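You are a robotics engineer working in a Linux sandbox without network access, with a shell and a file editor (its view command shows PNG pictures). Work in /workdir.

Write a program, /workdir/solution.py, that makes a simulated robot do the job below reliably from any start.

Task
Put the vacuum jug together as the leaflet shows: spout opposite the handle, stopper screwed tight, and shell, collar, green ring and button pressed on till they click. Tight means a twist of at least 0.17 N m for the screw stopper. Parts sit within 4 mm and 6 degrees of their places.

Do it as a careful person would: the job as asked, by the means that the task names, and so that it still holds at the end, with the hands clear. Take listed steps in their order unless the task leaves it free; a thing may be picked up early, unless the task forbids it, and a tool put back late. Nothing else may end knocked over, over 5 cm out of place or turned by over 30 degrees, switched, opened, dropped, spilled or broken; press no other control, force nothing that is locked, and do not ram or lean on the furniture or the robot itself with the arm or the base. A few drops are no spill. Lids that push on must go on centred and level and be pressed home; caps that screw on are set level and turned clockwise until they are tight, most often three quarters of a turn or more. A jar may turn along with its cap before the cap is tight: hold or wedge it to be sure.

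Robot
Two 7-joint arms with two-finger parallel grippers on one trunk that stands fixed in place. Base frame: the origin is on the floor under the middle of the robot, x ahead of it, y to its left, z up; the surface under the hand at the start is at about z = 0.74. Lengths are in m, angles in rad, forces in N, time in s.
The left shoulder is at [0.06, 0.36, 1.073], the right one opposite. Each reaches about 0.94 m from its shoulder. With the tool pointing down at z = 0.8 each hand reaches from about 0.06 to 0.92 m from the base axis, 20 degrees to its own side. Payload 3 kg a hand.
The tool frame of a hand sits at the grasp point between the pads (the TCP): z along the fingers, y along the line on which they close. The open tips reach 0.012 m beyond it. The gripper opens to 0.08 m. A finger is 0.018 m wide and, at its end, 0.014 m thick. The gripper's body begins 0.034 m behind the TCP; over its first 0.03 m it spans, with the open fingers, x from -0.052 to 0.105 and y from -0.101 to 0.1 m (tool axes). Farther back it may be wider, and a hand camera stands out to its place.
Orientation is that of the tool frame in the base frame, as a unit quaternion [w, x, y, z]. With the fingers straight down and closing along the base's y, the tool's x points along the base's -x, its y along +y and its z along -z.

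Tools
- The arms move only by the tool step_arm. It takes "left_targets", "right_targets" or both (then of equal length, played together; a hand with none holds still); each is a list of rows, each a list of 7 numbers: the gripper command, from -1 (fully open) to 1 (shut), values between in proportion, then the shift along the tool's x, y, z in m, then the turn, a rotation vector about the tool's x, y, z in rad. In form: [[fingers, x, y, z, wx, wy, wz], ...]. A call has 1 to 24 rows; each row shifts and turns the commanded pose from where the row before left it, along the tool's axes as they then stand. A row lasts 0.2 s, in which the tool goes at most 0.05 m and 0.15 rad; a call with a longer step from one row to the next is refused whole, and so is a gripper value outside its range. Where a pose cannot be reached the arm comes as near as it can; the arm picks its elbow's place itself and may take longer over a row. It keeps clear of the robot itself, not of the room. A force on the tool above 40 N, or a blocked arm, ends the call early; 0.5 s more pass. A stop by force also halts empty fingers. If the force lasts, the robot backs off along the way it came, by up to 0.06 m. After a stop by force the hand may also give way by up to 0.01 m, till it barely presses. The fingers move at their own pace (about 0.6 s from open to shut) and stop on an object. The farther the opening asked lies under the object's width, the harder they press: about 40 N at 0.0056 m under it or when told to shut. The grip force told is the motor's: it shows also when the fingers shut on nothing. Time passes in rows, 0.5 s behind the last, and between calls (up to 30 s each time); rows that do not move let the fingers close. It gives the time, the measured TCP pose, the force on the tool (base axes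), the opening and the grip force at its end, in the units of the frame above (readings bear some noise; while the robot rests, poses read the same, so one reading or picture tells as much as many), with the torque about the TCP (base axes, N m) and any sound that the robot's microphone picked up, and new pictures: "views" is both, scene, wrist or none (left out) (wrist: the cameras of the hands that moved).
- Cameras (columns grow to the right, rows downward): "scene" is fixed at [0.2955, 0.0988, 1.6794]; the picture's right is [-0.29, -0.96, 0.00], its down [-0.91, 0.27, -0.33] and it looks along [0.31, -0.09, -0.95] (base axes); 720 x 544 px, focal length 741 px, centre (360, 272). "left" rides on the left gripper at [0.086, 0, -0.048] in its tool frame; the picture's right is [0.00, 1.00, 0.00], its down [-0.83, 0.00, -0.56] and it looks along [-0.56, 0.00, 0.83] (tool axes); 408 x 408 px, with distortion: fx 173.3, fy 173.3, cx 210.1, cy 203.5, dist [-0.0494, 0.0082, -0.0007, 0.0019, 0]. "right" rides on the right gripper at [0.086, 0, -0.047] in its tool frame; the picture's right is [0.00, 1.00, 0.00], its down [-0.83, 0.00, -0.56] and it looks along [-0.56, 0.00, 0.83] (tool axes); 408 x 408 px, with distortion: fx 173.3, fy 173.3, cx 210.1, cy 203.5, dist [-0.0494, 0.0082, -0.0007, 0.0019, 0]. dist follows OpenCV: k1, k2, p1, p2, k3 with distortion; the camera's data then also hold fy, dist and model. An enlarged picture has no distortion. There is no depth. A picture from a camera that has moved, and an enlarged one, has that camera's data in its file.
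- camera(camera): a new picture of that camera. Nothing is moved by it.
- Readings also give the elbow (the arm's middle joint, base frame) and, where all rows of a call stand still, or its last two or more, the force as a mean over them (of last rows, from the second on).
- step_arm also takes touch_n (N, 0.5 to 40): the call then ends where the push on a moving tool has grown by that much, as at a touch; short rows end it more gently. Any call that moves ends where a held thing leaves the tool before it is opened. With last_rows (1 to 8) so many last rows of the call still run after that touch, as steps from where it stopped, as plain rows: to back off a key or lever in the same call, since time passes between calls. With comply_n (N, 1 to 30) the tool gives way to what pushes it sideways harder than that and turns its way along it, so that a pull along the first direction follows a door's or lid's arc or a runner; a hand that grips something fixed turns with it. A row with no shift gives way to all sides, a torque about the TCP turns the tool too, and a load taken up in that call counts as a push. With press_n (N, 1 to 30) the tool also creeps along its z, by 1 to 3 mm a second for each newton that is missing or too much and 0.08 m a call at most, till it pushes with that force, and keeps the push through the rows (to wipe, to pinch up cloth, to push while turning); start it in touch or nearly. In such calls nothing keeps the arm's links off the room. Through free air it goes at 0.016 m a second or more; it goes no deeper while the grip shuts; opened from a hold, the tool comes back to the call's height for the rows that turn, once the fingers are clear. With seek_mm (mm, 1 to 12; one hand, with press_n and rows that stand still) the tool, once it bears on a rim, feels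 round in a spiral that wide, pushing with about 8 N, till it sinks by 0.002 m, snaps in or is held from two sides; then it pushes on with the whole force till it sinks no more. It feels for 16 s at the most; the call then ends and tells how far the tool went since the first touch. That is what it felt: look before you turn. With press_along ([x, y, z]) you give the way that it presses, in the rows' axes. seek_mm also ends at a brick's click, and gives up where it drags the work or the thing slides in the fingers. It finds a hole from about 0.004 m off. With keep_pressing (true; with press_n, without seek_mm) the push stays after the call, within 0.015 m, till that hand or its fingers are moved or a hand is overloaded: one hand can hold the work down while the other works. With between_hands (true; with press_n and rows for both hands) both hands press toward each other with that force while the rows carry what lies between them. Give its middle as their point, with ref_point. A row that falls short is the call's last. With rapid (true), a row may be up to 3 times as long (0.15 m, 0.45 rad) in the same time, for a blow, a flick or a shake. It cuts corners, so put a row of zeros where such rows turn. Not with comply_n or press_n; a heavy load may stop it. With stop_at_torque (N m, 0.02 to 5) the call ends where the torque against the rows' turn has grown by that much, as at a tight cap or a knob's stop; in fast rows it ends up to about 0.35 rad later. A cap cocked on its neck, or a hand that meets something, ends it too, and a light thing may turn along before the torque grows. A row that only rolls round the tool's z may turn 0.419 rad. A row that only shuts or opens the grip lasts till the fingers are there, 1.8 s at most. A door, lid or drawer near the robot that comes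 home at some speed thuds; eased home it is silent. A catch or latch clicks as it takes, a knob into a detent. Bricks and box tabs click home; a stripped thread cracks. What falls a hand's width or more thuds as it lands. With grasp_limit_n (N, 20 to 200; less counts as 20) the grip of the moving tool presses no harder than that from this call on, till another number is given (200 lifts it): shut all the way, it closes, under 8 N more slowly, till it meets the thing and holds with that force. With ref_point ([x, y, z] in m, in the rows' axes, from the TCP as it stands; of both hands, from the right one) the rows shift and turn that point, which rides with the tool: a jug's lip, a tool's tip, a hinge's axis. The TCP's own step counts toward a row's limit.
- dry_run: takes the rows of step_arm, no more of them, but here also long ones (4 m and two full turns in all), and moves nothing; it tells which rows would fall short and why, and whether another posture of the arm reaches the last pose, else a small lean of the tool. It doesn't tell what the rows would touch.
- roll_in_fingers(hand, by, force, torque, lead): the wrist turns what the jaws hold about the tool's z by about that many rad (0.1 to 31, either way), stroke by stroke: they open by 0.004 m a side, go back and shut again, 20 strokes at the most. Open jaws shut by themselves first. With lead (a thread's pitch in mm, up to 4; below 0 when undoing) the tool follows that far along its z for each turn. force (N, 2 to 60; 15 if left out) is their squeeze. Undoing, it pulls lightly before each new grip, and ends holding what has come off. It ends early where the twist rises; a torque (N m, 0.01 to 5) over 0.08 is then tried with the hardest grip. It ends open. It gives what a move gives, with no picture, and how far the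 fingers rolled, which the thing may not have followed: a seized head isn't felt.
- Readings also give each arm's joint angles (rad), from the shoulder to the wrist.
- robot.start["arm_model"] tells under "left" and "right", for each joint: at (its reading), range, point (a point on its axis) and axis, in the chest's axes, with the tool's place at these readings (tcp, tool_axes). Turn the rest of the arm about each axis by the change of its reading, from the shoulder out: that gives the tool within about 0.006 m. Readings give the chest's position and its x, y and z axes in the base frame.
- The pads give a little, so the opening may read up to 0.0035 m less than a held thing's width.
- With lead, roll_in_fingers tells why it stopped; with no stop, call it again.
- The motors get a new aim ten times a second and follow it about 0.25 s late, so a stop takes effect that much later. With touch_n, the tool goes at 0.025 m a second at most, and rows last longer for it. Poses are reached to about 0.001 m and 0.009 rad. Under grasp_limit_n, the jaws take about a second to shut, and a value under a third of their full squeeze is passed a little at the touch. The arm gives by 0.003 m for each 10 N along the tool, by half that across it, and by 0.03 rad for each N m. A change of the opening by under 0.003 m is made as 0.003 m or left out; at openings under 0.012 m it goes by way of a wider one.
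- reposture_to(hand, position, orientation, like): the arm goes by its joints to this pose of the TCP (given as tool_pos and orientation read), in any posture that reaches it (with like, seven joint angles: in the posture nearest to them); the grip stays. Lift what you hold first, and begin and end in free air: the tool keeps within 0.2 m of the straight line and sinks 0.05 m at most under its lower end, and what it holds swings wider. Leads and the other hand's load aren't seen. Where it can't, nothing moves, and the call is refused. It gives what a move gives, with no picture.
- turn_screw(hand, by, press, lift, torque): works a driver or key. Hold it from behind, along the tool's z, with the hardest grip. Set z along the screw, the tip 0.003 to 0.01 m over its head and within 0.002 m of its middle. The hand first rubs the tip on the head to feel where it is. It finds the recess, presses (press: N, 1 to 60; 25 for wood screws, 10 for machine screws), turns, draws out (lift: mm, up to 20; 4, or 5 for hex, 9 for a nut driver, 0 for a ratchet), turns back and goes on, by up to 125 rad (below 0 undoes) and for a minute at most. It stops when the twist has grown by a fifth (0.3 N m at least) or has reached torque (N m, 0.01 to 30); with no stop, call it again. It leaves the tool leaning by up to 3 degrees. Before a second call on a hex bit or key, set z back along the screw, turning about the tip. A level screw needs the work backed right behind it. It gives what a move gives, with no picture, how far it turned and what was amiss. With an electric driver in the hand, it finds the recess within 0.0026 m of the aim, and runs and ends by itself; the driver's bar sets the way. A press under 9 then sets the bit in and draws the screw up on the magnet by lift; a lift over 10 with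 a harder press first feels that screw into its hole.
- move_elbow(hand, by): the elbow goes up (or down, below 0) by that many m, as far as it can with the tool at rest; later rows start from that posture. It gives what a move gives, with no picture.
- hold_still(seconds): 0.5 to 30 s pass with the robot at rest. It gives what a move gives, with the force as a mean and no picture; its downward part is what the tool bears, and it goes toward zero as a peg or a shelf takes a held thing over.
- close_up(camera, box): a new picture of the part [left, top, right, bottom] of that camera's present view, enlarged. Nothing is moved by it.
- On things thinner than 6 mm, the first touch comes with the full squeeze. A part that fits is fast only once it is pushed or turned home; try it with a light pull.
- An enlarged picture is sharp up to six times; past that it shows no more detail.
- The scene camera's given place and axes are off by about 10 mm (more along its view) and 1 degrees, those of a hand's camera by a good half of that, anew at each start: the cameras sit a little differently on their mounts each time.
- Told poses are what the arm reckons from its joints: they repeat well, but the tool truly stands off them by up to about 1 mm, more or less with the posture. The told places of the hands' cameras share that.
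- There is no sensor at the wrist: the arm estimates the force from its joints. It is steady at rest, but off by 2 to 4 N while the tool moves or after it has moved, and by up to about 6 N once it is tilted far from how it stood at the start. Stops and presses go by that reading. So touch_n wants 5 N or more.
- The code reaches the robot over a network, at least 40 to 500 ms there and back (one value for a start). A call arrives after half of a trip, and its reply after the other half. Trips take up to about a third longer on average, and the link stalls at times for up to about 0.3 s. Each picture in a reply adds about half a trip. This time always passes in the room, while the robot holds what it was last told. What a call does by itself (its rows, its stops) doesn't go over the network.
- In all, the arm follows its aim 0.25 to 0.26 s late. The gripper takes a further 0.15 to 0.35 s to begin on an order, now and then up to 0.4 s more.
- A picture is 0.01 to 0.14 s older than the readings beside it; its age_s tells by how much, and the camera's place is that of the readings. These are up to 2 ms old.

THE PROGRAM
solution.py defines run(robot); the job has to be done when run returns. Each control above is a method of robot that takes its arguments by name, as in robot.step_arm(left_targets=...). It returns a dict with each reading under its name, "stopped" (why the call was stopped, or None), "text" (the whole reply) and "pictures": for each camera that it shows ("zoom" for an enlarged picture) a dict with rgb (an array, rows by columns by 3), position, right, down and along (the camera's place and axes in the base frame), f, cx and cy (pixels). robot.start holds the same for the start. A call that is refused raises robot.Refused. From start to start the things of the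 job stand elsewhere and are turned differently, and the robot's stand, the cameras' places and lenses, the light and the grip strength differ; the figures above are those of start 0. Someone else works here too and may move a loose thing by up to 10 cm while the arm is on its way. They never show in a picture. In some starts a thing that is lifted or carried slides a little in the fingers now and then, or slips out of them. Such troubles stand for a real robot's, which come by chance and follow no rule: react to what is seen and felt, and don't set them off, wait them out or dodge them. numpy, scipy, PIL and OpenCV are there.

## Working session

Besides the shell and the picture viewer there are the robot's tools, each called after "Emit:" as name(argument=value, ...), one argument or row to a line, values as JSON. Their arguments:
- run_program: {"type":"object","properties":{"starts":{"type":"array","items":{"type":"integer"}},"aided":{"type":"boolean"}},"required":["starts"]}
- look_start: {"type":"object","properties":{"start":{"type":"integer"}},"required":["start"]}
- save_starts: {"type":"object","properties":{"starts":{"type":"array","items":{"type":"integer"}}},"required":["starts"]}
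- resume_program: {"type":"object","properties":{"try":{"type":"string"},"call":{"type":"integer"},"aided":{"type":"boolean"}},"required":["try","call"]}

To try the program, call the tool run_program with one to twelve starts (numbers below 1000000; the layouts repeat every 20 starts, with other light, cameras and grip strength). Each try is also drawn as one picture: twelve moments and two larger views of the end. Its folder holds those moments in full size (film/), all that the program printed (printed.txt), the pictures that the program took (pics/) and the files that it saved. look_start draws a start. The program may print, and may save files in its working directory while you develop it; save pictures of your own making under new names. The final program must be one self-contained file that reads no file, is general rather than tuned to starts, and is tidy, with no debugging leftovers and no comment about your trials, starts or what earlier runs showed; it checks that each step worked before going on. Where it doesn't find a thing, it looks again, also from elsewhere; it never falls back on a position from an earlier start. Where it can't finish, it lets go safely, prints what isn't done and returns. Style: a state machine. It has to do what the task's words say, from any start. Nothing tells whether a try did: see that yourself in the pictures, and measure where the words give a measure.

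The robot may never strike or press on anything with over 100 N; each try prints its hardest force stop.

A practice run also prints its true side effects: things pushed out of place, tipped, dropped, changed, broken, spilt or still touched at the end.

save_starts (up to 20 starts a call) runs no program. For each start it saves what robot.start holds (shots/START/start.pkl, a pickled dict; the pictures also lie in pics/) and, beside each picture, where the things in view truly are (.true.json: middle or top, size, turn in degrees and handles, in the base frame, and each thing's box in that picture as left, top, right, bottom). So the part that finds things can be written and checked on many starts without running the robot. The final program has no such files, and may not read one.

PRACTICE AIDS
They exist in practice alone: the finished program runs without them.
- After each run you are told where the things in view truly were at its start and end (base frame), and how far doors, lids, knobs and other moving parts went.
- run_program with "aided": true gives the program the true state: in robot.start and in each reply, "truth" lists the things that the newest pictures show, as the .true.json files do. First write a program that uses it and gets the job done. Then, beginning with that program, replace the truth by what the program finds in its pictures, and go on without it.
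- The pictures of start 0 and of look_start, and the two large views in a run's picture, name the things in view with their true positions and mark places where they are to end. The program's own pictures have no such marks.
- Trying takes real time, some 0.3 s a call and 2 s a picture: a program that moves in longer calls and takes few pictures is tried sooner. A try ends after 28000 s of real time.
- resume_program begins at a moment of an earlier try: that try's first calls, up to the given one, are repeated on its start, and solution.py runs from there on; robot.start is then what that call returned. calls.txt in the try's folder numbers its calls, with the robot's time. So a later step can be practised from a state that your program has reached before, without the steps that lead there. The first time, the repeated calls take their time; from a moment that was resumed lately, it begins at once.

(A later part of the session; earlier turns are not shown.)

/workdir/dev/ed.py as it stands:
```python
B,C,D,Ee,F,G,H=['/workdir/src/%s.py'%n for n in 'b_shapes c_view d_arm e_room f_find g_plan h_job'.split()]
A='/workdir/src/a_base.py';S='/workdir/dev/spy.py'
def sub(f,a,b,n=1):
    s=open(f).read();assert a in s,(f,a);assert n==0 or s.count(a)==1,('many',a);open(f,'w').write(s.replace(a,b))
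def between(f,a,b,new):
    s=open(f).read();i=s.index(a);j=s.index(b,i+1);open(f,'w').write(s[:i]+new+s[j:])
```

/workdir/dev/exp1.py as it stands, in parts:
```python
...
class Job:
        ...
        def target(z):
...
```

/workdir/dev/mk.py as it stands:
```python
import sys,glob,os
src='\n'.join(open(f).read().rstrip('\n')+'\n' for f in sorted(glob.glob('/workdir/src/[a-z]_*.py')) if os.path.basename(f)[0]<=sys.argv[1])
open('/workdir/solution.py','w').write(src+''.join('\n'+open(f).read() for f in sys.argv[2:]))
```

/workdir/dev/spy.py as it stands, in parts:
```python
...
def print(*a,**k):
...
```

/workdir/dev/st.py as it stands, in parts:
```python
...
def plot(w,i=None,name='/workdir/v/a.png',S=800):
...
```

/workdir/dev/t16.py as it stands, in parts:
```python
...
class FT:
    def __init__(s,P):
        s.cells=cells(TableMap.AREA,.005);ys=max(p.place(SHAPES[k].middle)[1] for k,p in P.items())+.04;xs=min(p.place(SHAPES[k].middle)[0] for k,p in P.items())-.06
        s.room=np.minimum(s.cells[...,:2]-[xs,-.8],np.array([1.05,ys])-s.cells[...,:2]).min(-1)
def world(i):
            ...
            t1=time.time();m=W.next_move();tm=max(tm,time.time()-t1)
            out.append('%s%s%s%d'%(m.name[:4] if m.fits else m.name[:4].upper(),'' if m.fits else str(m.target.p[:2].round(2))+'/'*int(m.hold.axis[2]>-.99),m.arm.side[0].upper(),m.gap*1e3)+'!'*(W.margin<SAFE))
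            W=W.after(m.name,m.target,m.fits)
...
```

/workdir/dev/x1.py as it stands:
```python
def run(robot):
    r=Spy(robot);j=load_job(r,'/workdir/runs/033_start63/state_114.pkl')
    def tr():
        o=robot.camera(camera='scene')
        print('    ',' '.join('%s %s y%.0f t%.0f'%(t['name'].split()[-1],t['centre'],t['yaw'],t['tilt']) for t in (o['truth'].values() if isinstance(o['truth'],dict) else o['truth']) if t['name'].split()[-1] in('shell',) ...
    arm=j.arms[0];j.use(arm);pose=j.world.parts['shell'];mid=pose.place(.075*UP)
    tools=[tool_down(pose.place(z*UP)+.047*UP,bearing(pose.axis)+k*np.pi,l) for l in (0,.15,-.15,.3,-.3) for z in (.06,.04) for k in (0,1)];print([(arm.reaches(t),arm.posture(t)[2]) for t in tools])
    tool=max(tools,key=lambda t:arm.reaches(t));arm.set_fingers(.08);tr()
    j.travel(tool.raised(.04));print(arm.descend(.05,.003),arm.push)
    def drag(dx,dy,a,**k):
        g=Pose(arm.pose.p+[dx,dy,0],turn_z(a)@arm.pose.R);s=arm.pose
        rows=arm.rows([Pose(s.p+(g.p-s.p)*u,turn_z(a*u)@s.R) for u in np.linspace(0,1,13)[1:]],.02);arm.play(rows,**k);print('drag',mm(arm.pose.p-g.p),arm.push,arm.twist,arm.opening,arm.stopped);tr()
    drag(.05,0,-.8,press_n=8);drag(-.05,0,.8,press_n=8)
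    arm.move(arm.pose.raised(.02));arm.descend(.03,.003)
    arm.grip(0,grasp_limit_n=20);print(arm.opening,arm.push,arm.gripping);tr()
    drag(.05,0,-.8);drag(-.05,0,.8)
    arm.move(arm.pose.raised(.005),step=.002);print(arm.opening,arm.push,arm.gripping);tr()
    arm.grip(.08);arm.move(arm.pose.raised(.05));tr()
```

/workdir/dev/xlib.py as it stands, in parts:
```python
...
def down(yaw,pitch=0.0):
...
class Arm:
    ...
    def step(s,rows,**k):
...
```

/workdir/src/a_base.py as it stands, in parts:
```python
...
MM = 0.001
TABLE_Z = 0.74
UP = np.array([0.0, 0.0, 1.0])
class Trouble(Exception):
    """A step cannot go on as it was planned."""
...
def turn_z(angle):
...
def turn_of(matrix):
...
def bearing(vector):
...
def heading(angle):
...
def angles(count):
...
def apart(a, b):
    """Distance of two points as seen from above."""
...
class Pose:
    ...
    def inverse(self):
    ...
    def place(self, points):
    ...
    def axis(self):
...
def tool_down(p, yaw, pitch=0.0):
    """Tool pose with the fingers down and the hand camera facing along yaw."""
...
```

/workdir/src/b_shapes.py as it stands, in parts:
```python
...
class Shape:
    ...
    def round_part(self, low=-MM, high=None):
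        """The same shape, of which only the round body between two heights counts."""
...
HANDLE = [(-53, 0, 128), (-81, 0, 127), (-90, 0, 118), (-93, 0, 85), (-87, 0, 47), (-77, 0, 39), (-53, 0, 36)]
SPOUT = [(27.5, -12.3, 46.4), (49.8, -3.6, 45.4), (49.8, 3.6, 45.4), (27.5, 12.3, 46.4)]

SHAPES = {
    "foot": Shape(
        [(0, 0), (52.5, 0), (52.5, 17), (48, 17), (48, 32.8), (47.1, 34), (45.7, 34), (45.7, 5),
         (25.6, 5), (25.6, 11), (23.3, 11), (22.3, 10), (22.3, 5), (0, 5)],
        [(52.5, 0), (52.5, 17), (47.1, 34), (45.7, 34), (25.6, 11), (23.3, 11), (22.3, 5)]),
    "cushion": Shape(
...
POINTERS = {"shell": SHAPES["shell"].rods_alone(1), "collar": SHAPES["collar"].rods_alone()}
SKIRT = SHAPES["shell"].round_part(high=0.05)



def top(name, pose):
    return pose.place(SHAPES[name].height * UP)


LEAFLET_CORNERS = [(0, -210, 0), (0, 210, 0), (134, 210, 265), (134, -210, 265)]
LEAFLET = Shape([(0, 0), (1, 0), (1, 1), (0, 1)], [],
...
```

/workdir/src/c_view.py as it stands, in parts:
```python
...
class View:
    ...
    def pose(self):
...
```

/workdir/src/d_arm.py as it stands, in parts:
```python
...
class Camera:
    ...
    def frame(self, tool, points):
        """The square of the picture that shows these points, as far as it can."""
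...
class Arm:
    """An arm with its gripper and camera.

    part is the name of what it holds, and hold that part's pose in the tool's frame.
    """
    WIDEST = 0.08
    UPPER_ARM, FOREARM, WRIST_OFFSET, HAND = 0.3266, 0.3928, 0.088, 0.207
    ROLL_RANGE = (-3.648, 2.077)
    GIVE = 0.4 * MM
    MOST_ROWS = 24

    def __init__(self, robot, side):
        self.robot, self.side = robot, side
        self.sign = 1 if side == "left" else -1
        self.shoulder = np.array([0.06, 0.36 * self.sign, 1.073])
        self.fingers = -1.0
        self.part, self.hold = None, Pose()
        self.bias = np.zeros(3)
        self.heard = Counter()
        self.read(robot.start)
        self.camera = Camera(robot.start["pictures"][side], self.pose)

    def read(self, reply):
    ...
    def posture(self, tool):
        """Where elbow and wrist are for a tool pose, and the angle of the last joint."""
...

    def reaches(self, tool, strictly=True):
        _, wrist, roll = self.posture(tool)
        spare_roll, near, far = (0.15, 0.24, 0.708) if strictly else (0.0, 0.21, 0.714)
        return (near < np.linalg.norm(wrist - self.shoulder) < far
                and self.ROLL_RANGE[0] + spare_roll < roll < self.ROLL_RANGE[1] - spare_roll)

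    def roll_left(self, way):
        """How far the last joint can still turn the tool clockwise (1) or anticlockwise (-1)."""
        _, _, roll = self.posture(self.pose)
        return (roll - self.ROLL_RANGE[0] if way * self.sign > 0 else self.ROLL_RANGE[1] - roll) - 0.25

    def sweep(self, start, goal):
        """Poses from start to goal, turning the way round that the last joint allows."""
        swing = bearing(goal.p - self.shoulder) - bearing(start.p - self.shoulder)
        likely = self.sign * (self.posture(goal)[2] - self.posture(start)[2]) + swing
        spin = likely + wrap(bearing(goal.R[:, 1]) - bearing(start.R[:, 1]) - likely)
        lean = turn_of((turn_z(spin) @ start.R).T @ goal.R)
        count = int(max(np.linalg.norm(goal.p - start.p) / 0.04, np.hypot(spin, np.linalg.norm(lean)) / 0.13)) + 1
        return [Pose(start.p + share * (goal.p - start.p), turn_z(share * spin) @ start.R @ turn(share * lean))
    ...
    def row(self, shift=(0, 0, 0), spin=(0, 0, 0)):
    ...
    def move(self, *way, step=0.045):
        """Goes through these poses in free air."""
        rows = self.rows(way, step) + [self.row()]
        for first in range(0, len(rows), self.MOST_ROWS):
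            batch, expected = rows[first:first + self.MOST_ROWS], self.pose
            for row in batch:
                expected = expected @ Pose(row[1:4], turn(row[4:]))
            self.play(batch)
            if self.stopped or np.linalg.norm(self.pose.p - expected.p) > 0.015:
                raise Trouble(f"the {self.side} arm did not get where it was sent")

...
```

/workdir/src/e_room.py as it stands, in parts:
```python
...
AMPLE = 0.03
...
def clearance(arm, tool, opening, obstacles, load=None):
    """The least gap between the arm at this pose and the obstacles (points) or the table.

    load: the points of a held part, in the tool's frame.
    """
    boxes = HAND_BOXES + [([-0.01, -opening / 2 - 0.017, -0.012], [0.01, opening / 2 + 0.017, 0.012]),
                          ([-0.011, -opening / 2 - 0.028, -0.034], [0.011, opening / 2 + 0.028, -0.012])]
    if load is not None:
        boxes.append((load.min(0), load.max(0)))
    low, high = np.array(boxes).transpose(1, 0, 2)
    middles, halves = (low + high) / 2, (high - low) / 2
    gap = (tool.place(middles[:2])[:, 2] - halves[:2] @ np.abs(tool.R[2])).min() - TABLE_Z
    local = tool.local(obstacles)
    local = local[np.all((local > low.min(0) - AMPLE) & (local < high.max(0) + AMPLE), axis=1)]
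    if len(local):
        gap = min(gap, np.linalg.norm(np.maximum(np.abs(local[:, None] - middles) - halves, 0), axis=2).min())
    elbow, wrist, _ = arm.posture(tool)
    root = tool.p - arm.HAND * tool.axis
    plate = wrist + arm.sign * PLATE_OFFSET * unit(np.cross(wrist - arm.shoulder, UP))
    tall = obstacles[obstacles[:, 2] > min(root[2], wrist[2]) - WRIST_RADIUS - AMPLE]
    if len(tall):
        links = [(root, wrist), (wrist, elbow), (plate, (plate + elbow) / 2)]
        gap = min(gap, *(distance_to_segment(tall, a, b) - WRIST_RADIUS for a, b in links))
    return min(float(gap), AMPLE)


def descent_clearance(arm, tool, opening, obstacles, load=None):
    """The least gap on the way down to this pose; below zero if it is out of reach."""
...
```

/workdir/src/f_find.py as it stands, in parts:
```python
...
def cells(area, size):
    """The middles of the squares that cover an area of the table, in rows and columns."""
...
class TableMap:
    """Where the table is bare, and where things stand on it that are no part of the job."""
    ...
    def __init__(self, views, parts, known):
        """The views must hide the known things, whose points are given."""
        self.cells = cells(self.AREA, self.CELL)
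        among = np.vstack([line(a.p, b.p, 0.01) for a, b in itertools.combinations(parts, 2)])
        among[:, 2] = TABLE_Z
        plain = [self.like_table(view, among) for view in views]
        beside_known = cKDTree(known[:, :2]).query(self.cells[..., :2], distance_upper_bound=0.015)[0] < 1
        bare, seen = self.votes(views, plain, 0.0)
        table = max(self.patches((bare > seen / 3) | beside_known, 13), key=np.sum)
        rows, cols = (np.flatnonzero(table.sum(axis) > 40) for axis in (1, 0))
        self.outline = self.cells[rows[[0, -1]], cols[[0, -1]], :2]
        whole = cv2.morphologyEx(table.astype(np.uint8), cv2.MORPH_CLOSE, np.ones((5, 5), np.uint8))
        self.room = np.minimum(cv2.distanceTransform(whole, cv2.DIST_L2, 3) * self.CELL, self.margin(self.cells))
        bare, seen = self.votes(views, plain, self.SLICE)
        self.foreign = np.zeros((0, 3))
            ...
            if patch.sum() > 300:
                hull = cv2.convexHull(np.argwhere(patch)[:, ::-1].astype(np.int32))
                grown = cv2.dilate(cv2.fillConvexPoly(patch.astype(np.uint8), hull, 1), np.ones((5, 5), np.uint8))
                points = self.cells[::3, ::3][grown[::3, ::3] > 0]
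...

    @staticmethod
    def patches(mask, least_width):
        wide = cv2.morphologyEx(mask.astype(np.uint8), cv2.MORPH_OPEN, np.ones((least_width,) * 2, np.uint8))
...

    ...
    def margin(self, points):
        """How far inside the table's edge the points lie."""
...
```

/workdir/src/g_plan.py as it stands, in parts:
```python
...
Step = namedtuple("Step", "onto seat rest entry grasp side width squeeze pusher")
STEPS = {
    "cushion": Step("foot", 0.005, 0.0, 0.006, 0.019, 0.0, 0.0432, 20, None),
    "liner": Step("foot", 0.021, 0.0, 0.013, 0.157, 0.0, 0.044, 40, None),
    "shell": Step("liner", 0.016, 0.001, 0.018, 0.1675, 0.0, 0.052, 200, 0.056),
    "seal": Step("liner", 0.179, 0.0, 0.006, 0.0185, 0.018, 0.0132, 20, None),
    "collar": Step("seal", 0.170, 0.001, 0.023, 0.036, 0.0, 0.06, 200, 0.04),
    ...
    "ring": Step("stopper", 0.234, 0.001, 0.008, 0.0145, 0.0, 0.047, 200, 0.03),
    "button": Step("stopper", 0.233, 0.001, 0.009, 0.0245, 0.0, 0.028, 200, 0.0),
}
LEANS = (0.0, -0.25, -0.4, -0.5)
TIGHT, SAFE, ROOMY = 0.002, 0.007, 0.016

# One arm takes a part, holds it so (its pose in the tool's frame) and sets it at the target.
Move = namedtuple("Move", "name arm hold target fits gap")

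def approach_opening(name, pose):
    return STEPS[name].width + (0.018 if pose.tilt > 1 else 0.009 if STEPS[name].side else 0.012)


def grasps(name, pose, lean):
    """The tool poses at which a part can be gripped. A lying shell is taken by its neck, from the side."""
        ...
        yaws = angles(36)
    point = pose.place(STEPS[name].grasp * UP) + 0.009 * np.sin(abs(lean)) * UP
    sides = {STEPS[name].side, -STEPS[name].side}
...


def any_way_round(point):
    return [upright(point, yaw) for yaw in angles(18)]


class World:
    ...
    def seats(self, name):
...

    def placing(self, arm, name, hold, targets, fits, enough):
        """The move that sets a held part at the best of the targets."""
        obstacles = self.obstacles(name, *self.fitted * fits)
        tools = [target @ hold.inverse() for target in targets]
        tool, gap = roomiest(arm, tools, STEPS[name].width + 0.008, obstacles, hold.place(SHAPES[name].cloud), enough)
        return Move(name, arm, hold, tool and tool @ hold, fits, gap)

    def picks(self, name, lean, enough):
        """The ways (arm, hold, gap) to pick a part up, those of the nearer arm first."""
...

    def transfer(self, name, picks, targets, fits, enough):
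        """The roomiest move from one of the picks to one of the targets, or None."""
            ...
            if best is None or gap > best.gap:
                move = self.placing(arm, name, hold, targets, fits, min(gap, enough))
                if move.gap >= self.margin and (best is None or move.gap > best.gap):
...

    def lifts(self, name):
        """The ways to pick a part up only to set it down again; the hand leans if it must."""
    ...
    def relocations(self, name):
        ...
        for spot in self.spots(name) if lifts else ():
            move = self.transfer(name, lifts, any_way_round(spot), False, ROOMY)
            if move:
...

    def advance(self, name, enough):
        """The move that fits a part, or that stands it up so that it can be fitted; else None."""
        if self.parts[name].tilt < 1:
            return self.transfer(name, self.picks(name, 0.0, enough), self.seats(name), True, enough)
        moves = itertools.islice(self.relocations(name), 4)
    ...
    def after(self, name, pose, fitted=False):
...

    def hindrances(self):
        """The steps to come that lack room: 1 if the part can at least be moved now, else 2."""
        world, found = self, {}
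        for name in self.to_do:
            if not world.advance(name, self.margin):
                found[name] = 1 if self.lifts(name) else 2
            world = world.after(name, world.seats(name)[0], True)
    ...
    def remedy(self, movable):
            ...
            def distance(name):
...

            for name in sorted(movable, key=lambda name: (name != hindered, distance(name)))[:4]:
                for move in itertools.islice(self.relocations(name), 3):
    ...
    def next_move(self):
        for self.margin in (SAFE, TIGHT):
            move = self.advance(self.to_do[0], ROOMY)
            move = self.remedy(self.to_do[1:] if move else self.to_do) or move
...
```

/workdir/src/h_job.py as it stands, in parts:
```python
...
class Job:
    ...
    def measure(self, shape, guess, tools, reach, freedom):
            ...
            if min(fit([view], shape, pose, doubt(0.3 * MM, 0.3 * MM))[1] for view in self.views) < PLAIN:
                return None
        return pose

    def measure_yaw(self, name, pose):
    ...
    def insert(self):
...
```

View /workdir/v/a.png

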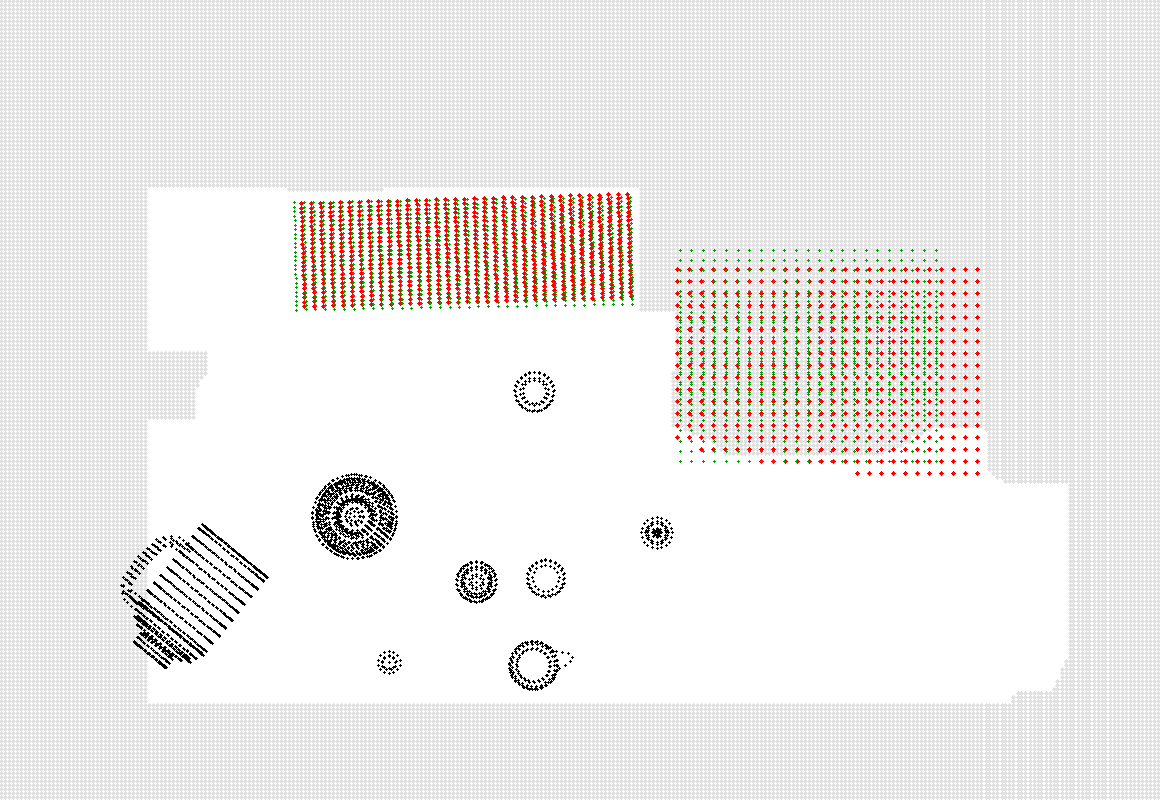

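```bash
cd /workdir; cat > /tmp/e.py <<'E'
import sys;sys.path.insert(0,'dev')
from ed import *
sub('dev/x1.py',"for l in (0,.15,-.15,.3,-.3) for z in (.06,.04) for k in (0,1)]","for l in (.3,) for z in (.06,) for k in (1,)]")
sub('dev/x1.py',"drag(.05,0,-.8,press_n=8);drag(-.05,0,.8,press_n=8)","pa=(-UP@arm.pose.R).tolist();drag(0,-.05,1.,press_n=8,press_along=pa);drag(0,.05,-1.,press_n=8,press_along=pa)")
sub('dev/x1.py',"drag(.05,0,-.8);drag(-.05,0,.8)","drag(0,-.05,1.);drag(0,.05,-1.)")
E
python3 /tmp/e.py; python3 dev/mk.py h dev/spy.py dev/load.py dev/x1.py
```

```text
(no output)
```

Emit:
resume_program(
  try="033_start63",
  call=114,
  aided=true,
)

```text
start 63: the program ran to its end; ended at 298 s after 25 calls; force stops 1, the hardest at 40 N; side effects: none; picture: runs/044_start63/film.png
truly, at the start (base frame, m): jug foot middle [0.455, 0.156, 0.757], turned -115.0 degrees; liner cushion middle [0.491, 0.006, 0.748], turned -145.0 degrees; mirrored flask liner middle [0.592, 0.299, 0.822], turned -88.0 degrees; neck seal middle [0.611, -0.066, 0.747], turned -136.0 degrees; tea leaf basket middle [0.434, -0.219, 0.781], turned 3.0 degrees; steel jug shell middle [0.361, 0.377, 0.781], turned -129.0 degrees; spout collar middle [0.271, -0.076, 0.763], turned -78.0 degrees; screw stopper middle [0.374, 0.005, 0.762], turned 119.0 degrees; marker ring middle [0.378, -0.08, 0.745], turned -55.0 degrees; pouring button middle [0.273, 0.114, 0.751], turned 122.0 degrees; oval serving board middle [0.626, -0.41, 0.832], turned -90.0 degrees; oval serving board middle [0.568, -0.41, 0.832], turned -90.0 degrees; oval serving board middle [0.684, -0.41, 0.832], turned -90.0 degrees; oval serving board middle [0.742, -0.41, 0.832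], turned -90.0 degrees; board holder middle [0.654, -0.41, 0.777], turned -90.0 degrees; jug leaflet middle [0.813, 0.021, 0.873], turned -89.0 degrees
truly, at the end (base frame, m): jug foot middle [0.455, 0.156, 0.757], turned -115.0 degrees; mirrored flask liner middle [0.455, 0.156, 0.843], turned -108.0 degrees; neck seal middle [0.611, -0.066, 0.747], turned -136.0 degrees; tea leaf basket middle [0.434, -0.219, 0.781], turned 3.0 degrees; steel jug shell middle [0.338, 0.388, 0.78], turned -114.0 degrees; spout collar middle [0.271, -0.076, 0.763], turned -78.0 degrees; screw stopper middle [0.374, 0.005, 0.762], turned 119.0 degrees; marker ring middle [0.378, -0.08, 0.745], turned -55.0 degrees; pouring button middle [0.273, 0.114, 0.751], turned 122.0 degrees; oval serving board middle [0.568, -0.41, 0.832], turned -90.0 degrees; oval serving board middle [0.626, -0.41, 0.832], turned -90.0 degrees
[(np.True_, np.float64(-0.40024452758507656))]
     shell [0.361, 0.377, 0.781] y-129 t90
0.012900000000000134 2.7
drag [-0.3 -0.1  0.1] 10.6 0.16 0.0801 None
     shell [0.329, 0.316, 0.781] y-90 t90
drag [ 0.4 -0.  -1.1] 7.9 -0.02 0.0801 None
     shell [0.343, 0.378, 0.781] y-118 t90
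0.064 24.8 True
     shell [0.343, 0.379, 0.781] y-119 t90
drag [ 2.3 39.3  6.3] 9.7 0.04 0.0434 stopped in row 5 (left hand): the force on the tool passed its limit at 40 N (the readings are from after the stop); the commanded pose is now the measured one
     shell [0.339, 0.372, 0.782] y-114 t90
drag [ 2.7 -8.8  5.6] 24.1 0.29 0.0 None
     shell [0.336, 0.391, 0.781] y-114 t91
0.0 20.3 False
     shell [0.336, 0.393, 0.783] y-115 t92
     shell [0.338, 0.388, 0.78] y-114 t90
```

```bash
cd /workdir; rm -rf src_old; cp -r src src_old; cat > /tmp/e.py <<'E'
import sys;sys.path.insert(0,'dev')
from ed import *
sub(B,"SPOUT = [(27.5, -12.3, 46.4), (49.8, -3.6, 45.4), (49.8, 3.6, 45.4), (27.5, 12.3, 46.4)]","SPOUT = [(27.5, -12.6, 46.8), (50.2, -4.0, 47.8), (50.2, 4.0, 47.8), (27.5, 12.6, 46.8)]")
sub(B,'''SKIRT = SHAPES["shell"].round_part(high=0.05)



def top(name, pose):
    return pose.place(SHAPES[name].height * UP)


''','''SKIRT = SHAPES["shell"].round_part(high=0.05)

''')
open(B,'a').write('''

def top(name, pose):
    return pose.place(SHAPES[name].height * UP)
''')
# arm
sub(D,'''        self.heard = Counter()
''','''        self.heard = Counter()
        self.barred = []
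''')
sub(D,"    part is the name of what it holds, and hold that part's pose in the tool's frame.\n","    part is the name of what it holds, and hold that part's pose in the tool's frame.\n    barred lists the tool poses to which it has failed to come down.\n")
between(D,"    def reaches(","    def roll_left(",'''    def reaches(self, tool, strictly=True):
        _, wrist, roll = self.posture(tool)
        spare_roll, near, far = (0.15, 0.24, 0.708) if strictly else (0.0, 0.21, 0.714)
        other = self.shoulder * [1, -1, 1]
        if strictly and any(apart(tool.p, pose.p) < 0.025 and np.linalg.norm(tool.R - pose.R) < 0.35 for pose in self.barred):
            return False
        return (near < np.linalg.norm(wrist - self.shoulder) < far
                and min(apart(wrist, other), apart(tool.p - self.HAND * tool.axis, other)) > near
                and self.ROLL_RANGE[0] + spare_roll < roll < self.ROLL_RANGE[1] - spare_roll)

    def can_follow(self, way):
        """Asks the robot, without moving, whether the arm gets through these poses."""
        way = [self.pose, *way[::-len(way) // self.MOST_ROWS][::-1]]
        steps = [last.inverse() @ pose for last, pose in zip(way, way[1:])]
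        reply = self.robot.dry_run(**{f"{self.side}_targets": [self.row(step.p, turn_of(step.R)) for step in steps]})
        return "every row is in reach" in reply["text"]

''')
sub(D,'''                raise Trouble(f"the {self.side} arm did not''','''                self.barred.append(way[-1])
                raise Trouble(f"the {self.side} arm did not''')
# room
sub(Ee,'''    """The least gap between the arm at this pose and the obstacles (points) or the table.
''','''    """The least gap between the arm at this pose and the obstacles (points); none if it touches the table.
''')
sub(Ee,'''    gap = (tool.place(middles[:2])[:, 2] - halves[:2] @ np.abs(tool.R[2])).min() - TABLE_Z
    local = tool.local(obstacles)
''','''    if (tool.place(middles[:2])[:, 2] - halves[:2] @ np.abs(tool.R[2])).min() < TABLE_Z + 2 * MM:
        return 0.0
    gap, local = AMPLE, tool.local(obstacles)
''')
sub(Ee,"    return min(float(gap), AMPLE)","    return float(gap)")
# table map
between(F,"                hull = cv2.convexHull(np.argwhere","    @staticmethod\n    def patches",'''                solid = cv2.erode(cv2.dilate(patch.astype(np.uint8), np.ones((11, 11))), np.ones((9, 9)))
                wall = self.cells[solid > cv2.erode(solid, np.ones((3, 3)))][::2]
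                roof = self.cells[::3, ::3][solid[::3, ::3] > 0] + self.TALLEST * UP
                self.foreign = np.vstack([self.foreign, roof, *(wall + z * UP for z in np.linspace(0.03, self.TALLEST, 8))])

''')
# plan
sub(G,'''"button": Step("stopper",''','''"button": Step("ring",''')
sub(G,"LEANS = (0.0, -0.25, -0.4, -0.5)","LEANS = (0.0, -0.2, -0.33, -0.42, -0.48, -0.6, -0.7)")
between(G,"    point = pose.place(STEPS[name].grasp * UP) +","\n\ndef any_way_round",'''    step, cloud = STEPS[name], pose.place(SHAPES[name].cloud)
    pads = pose.place(max(step.grasp - PAD, 2.5 * MM + PAD * np.cos(lean) + 0.009 * np.sin(abs(lean))) * UP)
    tools = [tool_down(pads, yaw, lean) @ Pose([0, side, -PAD]) for yaw in yaws for side in {step.side, -step.side}]
    return [tool for tool in tools if ((cloud - tool.p) @ tool.axis).min() > -0.032]
''')
sub(G,"TIGHT, SAFE, ROOMY = 0.002, 0.007, 0.016\n","TIGHT, SAFE, ROOMY = 0.002, 0.007, 0.016\nPAD = 0.006\n")
sub(G,'''    def advance(self, name, enough):''','''    def swivels(self, name):
        """The moves that turn a lying shell, pressed to the table by the open fingers, till it can be picked up."""
        pose = self.parts[name]
        if pose.tilt < 1:
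            return
        pivot, obstacles = Pose(pose.place(0.06 * UP)), self.obstacles(name)
        around = cKDTree(obstacles[:, :2])
        tools = [tool_down(pivot.p + 0.047 * UP, bearing(pose.axis) + flip, lean)
                 for lean in (0.0, 0.15, -0.15, 0.3, -0.3) for flip in (0, np.pi)]
        for size, slide, sign in itertools.product((0.7, 1.0, 1.4), [0 * UP, *(0.05 * heading(a) for a in angles(6))], (1, -1)):
            stages = [Pose(pivot.p + share * slide, turn_z(share * sign * size)) @ pivot.inverse() for share in (0.35, 0.7, 1)]
            swept = np.vstack([(stage @ pose).place(SHAPES[name].cloud[::5]) for stage in stages])
            if (around.query(swept[:, :2], distance_upper_bound=0.012)[0].min() < 1
                    or self.table.margin(swept).min() < min(self.table.margin(pose.place(SHAPES[name].cloud)).min(), 0.02) - 0.01
                    or not any(self.after(name, stages[1] @ pose).picks(name, 0.0, SAFE))):
                continue
            for tool, arm in itertools.product(tools, self.arms):
                if all(descent_clearance(arm, stage @ tool, arm.WIDEST, obstacles) > SAFE for stage in [Pose(), *stages]):
                    yield Move(name, arm, tool.inverse() @ pose, stages[-1] @ pose, False, SAFE)
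                    break

    def advance(self, name, enough):''')
between(G,"    def hindrances(self):","        world, found",'''    def hindrances(self):
        """The steps to come that lack room: 1 if the part can be lifted now, 2 if it can be swivelled, else 3."""
''')
sub(G,"found[name] = 1 if self.lifts(name) else 2","found[name] = 1 if self.lifts(name) else 2 if any(self.swivels(name)) else 3")
between(G,"            for name in sorted(movable","        return None\n\n    def next_move",'''            nearest = sorted(movable, key=lambda name: (name != hindered, distance(name)))[:4]
            for moves in [*map(self.relocations, nearest), self.swivels(hindered)]:
                for move in itertools.islice(moves, 3):
                    if sum(self.after(move.name, move.target).hindrances().values()) < sum(hindrances.values()):
                        return move
''')
between(G,"        for self.margin in (SAFE, TIGHT):","            move = self.advance",'''        for margin in (SAFE, TIGHT):
            self.margin = margin
''')
sub('dev/t16.py',"s.room=np.minimum(s.cells[...,:2]-[xs,-.8],np.array([1.05,ys])-s.cells[...,:2]).min(-1)","s.outline=np.array([[xs,-.8],[1.05,ys]]);s.room=s.margin(s.cells)\n    margin=TableMap.margin")
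sub('dev/t16.py',"+'/'*int(m.hold.axis[2]>-.99)","+'/'*int(m.hold.axis[2]>-.99)+'@'*int(m.target.tilt>1)")
E
python3 /tmp/e.py; python3 dev/mk.py h; cd dev; (python3 t16.py 0 > o0.txt 2>&1 & python3 t16.py 1 > o1.txt 2>&1; wait); sort -n o0.txt o1.txt; nproc
```

```text
0 BASK[ 0.4  -0.07]R22 BUTT[ 0.5  -0.33]R11 cushR10 lineL30 SHEL[0.46 0.15]/R13 shelL30 sealL14 collR30 baskR30 stopL30 ringR30 buttR30 8s max 3
1 COLL[ 0.52 -0.19]R17 RING[ 0.4  -0.39]R16 cushL21 lineL30 SHEL[0.38 0.17]/L30 shelL30 sealR18 collR17 baskR19 stopL30 ringR30 buttR13 5s max 2
2 SEAL[ 0.38 -0.09]L16 BUTT[ 0.54 -0.21]L7 cushL8 lineL30 SHEL[0.4  0.21]/L23 shelL30 sealR16 collR16 baskR30 stopL22 ringR30 buttR19 5s max 2
3 SHEL[0.38 0.29]/@R7 cushL20 lineL30 SHEL[0.32 0.29]/L30 shelR30 sealR30 collR26 baskR19 stopL24 ringR30 buttR20 5s max 4
4 SEAL[0.32 0.05]R10 cushR19 lineL30 SHEL[0.58 0.21]/L30 shelL30 sealL25 collL29 baskR30 stopR28 ringR18 buttR30 3s max 1
5 cushR15 lineL30 SHEL[ 0.64 -0.17]/L26 shelR30 sealL19 collR26 baskR30 stopR20 ringR30 buttL18 2s max 0
6 cushR22 lineL30 SHEL[0.46 0.17]/L23 shelL30 sealL19 collR30 baskR21 stopR30 ringR15 buttR23 2s max 0
7 cushL18 lineL29 SHEL[0.72 0.05]/L30 shelL17 sealR30 collR14 baskR27 stopR30 ringR27 buttL30 1s max 0
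8 cushR16 lineL30 SHEL[0.38 0.21]/R30 shelL30 sealR14 collR30 baskR30 stopL18 ringR21 buttR30 2s max 0
9 cushR16 lineL29 SHEL[ 0.62 -0.11]/L17 shelR21 sealR24 collR30 baskR7 stopR20 ringL17 buttR30 3s max 0
10 COLL[ 0.74 -0.15]R24 cushR17 lineL30 RING[0.62 0.09]/R17 SHEL[0.38 0.09]/L9 shelL30 sealL17 collR13 baskL29 stopR30 ringL27 buttR12 20s max 8
11 BASK[ 0.4  -0.41]R30 cushL18 lineL30 SHEL[ 0.34 -0.57]/R30 shelR30 sealR26 collR30 baskR30 stopR30 ringR20 buttR16 4s max 2
12 CUSH[ 0.58 -0.23]/L8 SEAL[ 0.58 -0.09]L18 COLL[ 0.42 -0.31]/R11 cushR20 lineL28 shelL19 sealR18 collR17 baskR30 stopL20 ringR30 buttL30 6s max 2
13 RING[ 0.48 -0.43]R17 cushR17 lineL30 BUTT[0.68 0.07]R17 SHEL[0.44 0.21]/L29 shelL25 sealL30 collL30 baskR30 stopR12 ringR30 buttL30 14s max 6
14 SHEL[ 0.56 -0.27]/L11 BUTT[0.38 0.17]L21 cushR19 lineL30 shelR30 sealR17 collL29 baskR30 stopR30 ringR30 buttL30 4s max 1
15 CUSH[ 0.66 -0.09]/R8 SHEL[ 0.42 -0.31]/L9 cushR11 lineL30 shelR30 sealR30 collL25 baskR12 stopL17 ringR30 buttL30 4s max 2
16 cushL30 lineL30 SHEL[0.38 0.21]/L30 shelL30 sealL18 there is no room to get at the collar 23s max 4
17 cushL19 lineL30 SHEL[0.46 0.23]/L21 shelL30 sealL22 collL30 baskL30 stopL30 ringL12 buttL30 3s max 1
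18 BASK[ 0.28 -0.11]R30 BUTT[ 0.26 -0.21]/L19 cushR17 lineL30 SHEL[0.56 0.13]/L30 shelL30 sealR15 collR30 baskR30 stopL27 ringL28 buttL30 4s max 2
19 cushR7 lineL30 SHEL[0.5  0.13]/L30 shelL30 sealR23 collR17 baskR16 stopR30 ringR10 buttR22 2s max 1
2
```

```bash
cd /workdir; python3 - <<'E'
import sys;sys.path.insert(0,'dev')
from ed import *
sub(D,"apart(tool.p - self.HAND * tool.axis, other)) > near\n","apart(tool.p - self.HAND * tool.axis, other)) > near + 0.01\n")
E
python3 dev/mk.py h; cd dev; cat > x14.py <<'E'
from t16 import *
from st import plot
W=world(16);plot(W,16)
pose=W.parts['collar'];print(pose.p,pose.yaw)
obs=W.obstacles('collar');fx=W.fixtures
for lean in LEANS:
    T=grasps('collar',pose,lean)
    print(lean,len(T),[(a.side[0],[int(1e3*descent_clearance(a,t,.072,fx)) for t in T]) for a in W.arms])
E
python3 x14.py
```

```text
[ 0.626 -0.225  0.74 ] -2.652900463031381
0.0 10 [('l', [-1000, -1000, -1000, -1000, -1000, -1000, -1000, -1000, -1000, -1000]), ('r', [0, 0, 0, 0, 0, -1000, 0, 0, 0, -1000])]
-0.2 10 [('l', [-1000, -1000, -1000, -1000, -1000, -1000, 0, -1000, -1000, -1000]), ('r', [0, 0, 0, 0, 0, -1000, 0, 0, 0, -1000])]
-0.33 10 [('l', [-1000, -1000, 0, -1000, -1000, -1000, 0, -1000, -1000, -1000]), ('r', [0, 0, 0, 0, 0, -1000, 0, 0, -2, -1000])]
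-0.42 10 [('l', [-1000, -1000, 0, -1000, -1000, -1000, 0, -1000, -1000, 0]), ('r', [0, 0, 0, 0, -9, -1000, 0, 0, -10, -1000])]
-0.48 9 [('l', [-1000, 0, -1000, -1000, -1000, 0, -1000, -1000, 0]), ('r', [0, 0, 0, -14, -1000, 0, 0, -15, -1000])]
-0.6 7 [('l', [-1000, -1000, -1000, 0, -1000, -1000, 0]), ('r', [0, -13, -1000, 0, -9, -28, -1000])]
-0.7 5 [('l', [-1000, -1000, -1000, -1000, 0]), ('r', [0, 0, -1000, 0, -1000])]
```

View /workdir/v/a.png

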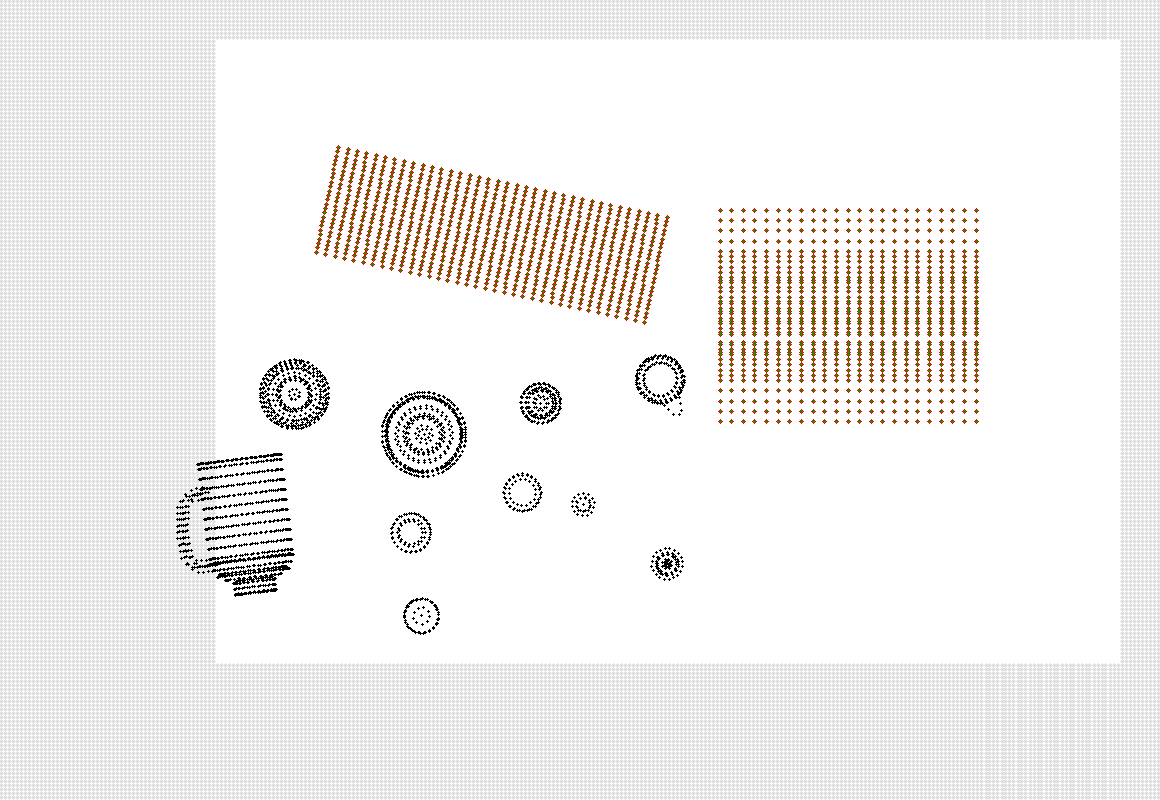

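```bash
cd /workdir/dev; cat > x14.py <<'E'
from t16 import *
W=world(16)
pose=W.parts['collar'];fx=W.fixtures
for z in (.03,.038):
 for lean in (0,-.1,-.2,-.33,-.42,-.48,-.6,-.7):
    row=[]
    for off in np.arange(.5,1.6,.1):
        t=tool_down(pose.place(z*UP),pose.yaw+np.pi+off,lean)@Pose([0,0,-PAD])
        row.append(max(int(1e3*descent_clearance(a,t,.072,fx)) for a in W.arms))
    print(z,lean,row)
print(W.arms[1].posture(t))
E
python3 x14.py; grep -n "def true_fixtures" -A16 harness.py
```

```text
0.03 0 [0, 0, 0, 0, 0, 0, 0, 0, 0, 0, 0]
0.03 -0.1 [0, 0, 0, 0, 0, 0, 0, 0, 0, 0, 0]
0.03 -0.2 [0, 0, 0, 0, 0, 0, 0, 0, 0, 0, 0]
0.03 -0.33 [-1, -1, -2, -2, -3, -3, -3, -3, -2, -2, -2]
0.03 -0.42 [-10, -10, -10, -10, -10, -10, -10, -10, -10, -10, -10]
0.03 -0.48 [-15, -15, -15, -15, -15, -15, -15, -15, -15, -15, -15]
0.03 -0.6 [-26, -28, -28, -28, -28, -28, -29, -29, -29, -28, -28]
0.03 -0.7 [0, 0, 0, 0, 0, 0, 0, 0, 0, 0, 0]
0.038 0 [0, 0, 0, 0, 0, 0, 0, 0, 0, 0, 0]
0.038 -0.1 [0, 0, 0, 0, 0, 0, 0, 0, 0, 0, 0]
0.038 -0.2 [0, 0, 0, 0, 0, 0, 0, 0, 0, 0, 0]
0.038 -0.33 [0, 0, 0, 0, 0, 0, 0, 0, 0, 0, 0]
0.038 -0.42 [-2, -2, -2, -2, -2, -2, -2, -2, -2, -2, -2]
0.038 -0.48 [-7, -7, -7, -7, -7, -7, -7, -7, -7, -7, -8]
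0.038 -0.6 [-19, -21, -20, -20, -20, -20, -21, -21, -21, -21, -20]
0.038 -0.7 [0, 0, 0, 0, 0, 0, 0, 0, 0, 0, 0]
(array([ 0.328, -0.347,  1.259]), array([ 0.605, -0.333,  0.981]), np.float64(-2.3498368292902447))
31:def true_fixtures(things):
32-    out=[]
33-    for t in things:
34-        if t['name']=='jug leaflet':
35-            a=np.radians(t['yaw']);w=heading(a);b=heading(a+np.pi/2);c=np.array(t['centre']);c[2]=0.74;f=c-0.097*b
36-            out.append(np.array([f+u*w+v*(0.134*b+0.265*UP) for u in np.linspace(-.21,.21,36) for v in np.linspace(0,1,25)]))
37-        elif 'board' in t['name']:
38-            c=np.array(t['centre']);c[2]=0.825
39-            out.append(box_cloud(upright(c),(0.09,0.32,0.17),0.015))
40-    return np.vstack(out) if out else np.zeros((0,3))
41-def true_things(start):
42-    T={}
43-    for f in glob.glob(f'/workdir/shots/{start%20}/pics/*.true.json'):
44-        for t in json.load(open(f))['things']: T[t['name'] if t['name'] in NAMES else t['name']+str(t['centre'])]=t
45-    return list(T.values())
46-class FakeRobot:
47-    def __init__(s,i): s.start=pickle.load(open(f'/workdir/shots/{i}/start.pkl','rb'))
```

```bash
cd /workdir/dev; sed -i 's/pose.yaw+np.pi+off/pose.yaw+off/; s/for z in (.03,.038)/for z in (.03,)/' x14.py; sed -i 's/row.append(max(\(.*\) for a in W.arms))/row.append(tuple(max(-1,\1) for a in W.arms))/' x14.py; python3 x14.py
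```

```text
0.03 0 [(-1, -1), (-1, -1), (-1, -1), (-1, -1), (-1, -1), (-1, 3), (-1, 4), (-1, 4), (-1, 4), (-1, 1), (-1, 0)]
0.03 -0.1 [(-1, -1), (-1, -1), (-1, -1), (-1, -1), (-1, -1), (-1, -1), (-1, 3), (-1, 5), (-1, 5), (-1, 5), (-1, 0)]
0.03 -0.2 [(-1, -1), (-1, -1), (-1, -1), (-1, -1), (-1, -1), (1, -1), (3, -1), (5, -1), (7, 7), (5, 5), (2, 2)]
0.03 -0.33 [(-1, -1), (-1, -1), (-1, -1), (0, -1), (0, -1), (0, -1), (3, -1), (6, -1), (7, -1), (6, -1), (7, 7)]
0.03 -0.42 [(-1, -1), (-1, -1), (0, -1), (0, -1), (0, -1), (0, -1), (3, -1), (7, -1), (7, -1), (8, -1), (9, -1)]
0.03 -0.48 [(-1, -1), (-1, -1), (0, -1), (0, -1), (0, -1), (0, -1), (2, -1), (7, -1), (8, -1), (10, -1), (11, -1)]
0.03 -0.6 [(-1, -1), (-1, -1), (0, -1), (0, -1), (0, -1), (0, -1), (1, -1), (6, -1), (11, -1), (12, -1), (16, -1)]
0.03 -0.7 [(-1, -1), (-1, -1), (0, -1), (0, -1), (0, -1), (0, -1), (0, -1), (0, -1), (0, -1), (0, -1), (0, -1)]
(array([ 0.297, -0.261,  1.274]), array([ 0.524, -0.166,  0.968]), np.float64(2.237376174836669))
```

```bash
cd /workdir; cat > /tmp/e.py <<'E'
import sys;sys.path.insert(0,'dev')
from ed import *
between(G,"# One arm takes a part","\n\ndef approach_opening",'''# One arm takes a part, holds it so (its pose in the tool's frame) and brings it to the target:
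# to its seat in the jug, to a free spot, or along the table to where it can be picked up.
Move = namedtuple("Move", "kind name arm hold target gap")
FIT, ASIDE, DRAG = "fit", "aside", "drag"
''')
sub(G,'''def any_way_round(point):''','''def pins(name, pose):
    """The tool poses at which the fingertips can pin a part to the table and drag it, and their opening."""
    if pose.tilt > 1:
        return [tool_down(pose.place(0.06 * UP) + 0.047 * UP, bearing(pose.axis) + flip, lean)
                for lean in (0.0, 0.15, -0.15, 0.3, -0.3) for flip in (0, np.pi)], Arm.WIDEST
    return [tool_down(top(name, pose) + 0.012 * UP, yaw) for yaw in angles(36) if name == "collar"], STEPS[name].pusher


def any_way_round(point):''')
sub(G,"def placing(self, arm, name, hold, targets, fits, enough):","def placing(self, kind, name, arm, hold, targets, enough):")
sub(G,"*self.fitted * fits)","*self.fitted * (kind == FIT))")
sub(G,"return Move(name, arm, hold, tool and tool @ hold, fits, gap)","return Move(kind, name, arm, hold, tool and tool @ hold, gap)")
sub(G,"def transfer(self, name, picks, targets, fits, enough):","def transfer(self, kind, name, picks, targets, enough):")
sub(G,"self.placing(arm, name, hold, targets, fits, min(gap, enough))","self.placing(kind, name, arm, hold, targets, min(gap, enough))")
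sub(G,"self.transfer(name, lifts, any_way_round(spot), False, ROOMY)","self.transfer(ASIDE, name, lifts, any_way_round(spot), ROOMY)")
sub(G,"self.transfer(name, self.picks(name, 0.0, enough), self.seats(name), True, enough)","self.transfer(FIT, name, self.picks(name, 0.0, enough), self.seats(name), enough)")
between(G,"    def swivels(","    def advance(",'''    def drags(self, name):
        """The moves that slide and turn a part on the table till it can be picked up, even if it lags behind."""
        pose, cloud, obstacles = self.parts[name], SHAPES[name].cloud, self.obstacles(name)
        tools, opening = pins(name, pose)
        starts = [(arm, tool) for tool in tools for arm in self.arms
                  if descent_clearance(arm, tool, opening, obstacles) >= self.margin]
        around, edge = cKDTree(obstacles[:, :2]), min(self.table.margin(pose.place(cloud)).min(), 0.02) - 0.01
        slides = [np.zeros(3), *(0.07 * heading(way) for way in angles(8))]
        for spin, slide in itertools.product((0.0, 0.7, -0.7, 1.1, -1.1, 1.5, -1.5) * bool(starts), slides):
            pivot = Pose(tools[0].p)
            stages = [Pose(pivot.p + share * slide, turn_z(share * spin)) @ pivot.inverse() for share in (0.35, 0.7, 1)]
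            swept = np.vstack([(stage @ pose).place(cloud[::3]) for stage in stages])
            if (around.query(swept[:, :2], distance_upper_bound=0.012)[0].min() < 1 or self.table.margin(swept).min() < edge
                    or not all(any(self.after(name, stage @ pose).picks(name, 0.0, SAFE)) for stage in stages[1:])):
                continue
            for arm, tool in starts:
                if all(descent_clearance(arm, stage @ tool, opening, obstacles) >= self.margin for stage in stages):
                    yield Move(DRAG, name, arm, tool.inverse() @ pose, stages[-1] @ pose, self.margin)
                    break

''')
sub(G,"swivels","drags",0)
sub(G,"2 if it can be swivelled","2 if it can be dragged")
s=open('dev/t16.py').read().replace('m.fits',"(m.kind==FIT)").replace("int(m.target.tilt>1)","(m.kind==DRAG)");open('dev/t16.py','w').write(s)
E
python3 /tmp/e.py; python3 dev/mk.py h; cd dev; (python3 t16.py 0 > o0.txt 2>&1 & python3 t16.py 1 > o1.txt 2>&1; wait); sort -n o0.txt o1.txt | grep -E "@|room|Error|!|^(8|12|10|13) "
```

```text
3 SHEL[0.38 0.29]/@R7 cushL20 lineL30 SHEL[0.32 0.29]/L30 shelR30 sealR30 collR26 baskR19 stopL24 ringR30 buttR20 8s max 5
8 SHEL[0.45 0.33]/@L7 cushR16 lineL30 SHEL[0.38 0.21]/L30 shelL30 sealR14 collR30 baskR30 stopL18 ringR21 buttR30 8s max 6
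10 COLL[ 0.74 -0.15]R24 cushR17 lineL30 RING[0.62 0.09]/R17 SHEL[0.38 0.09]/L9 shelL30 sealL17 collR13 baskL29 stopR30 ringL27 buttR12 17s max 6
12 CUSH[ 0.58 -0.23]/L8 SEAL[ 0.58 -0.09]L18 COLL[ 0.42 -0.31]/R11 cushR20 lineL28 shelL19 sealR18 collR17 baskR30 stopL20 ringR30 buttL30 5s max 2
13 RING[ 0.48 -0.43]R17 cushR17 lineL30 BUTT[0.68 0.07]R17 SHEL[0.44 0.21]/L29 shelL25 sealL30 collL30 baskR30 stopR12 ringR30 buttL30 17s max 6
16 COLL[ 0.63 -0.16]@R7 cushL30 lineL30 SHEL[0.38 0.21]/L30 shelL30 sealL18 collR15 baskR30 stopR18 ringR26 buttR30 6s max 5
```

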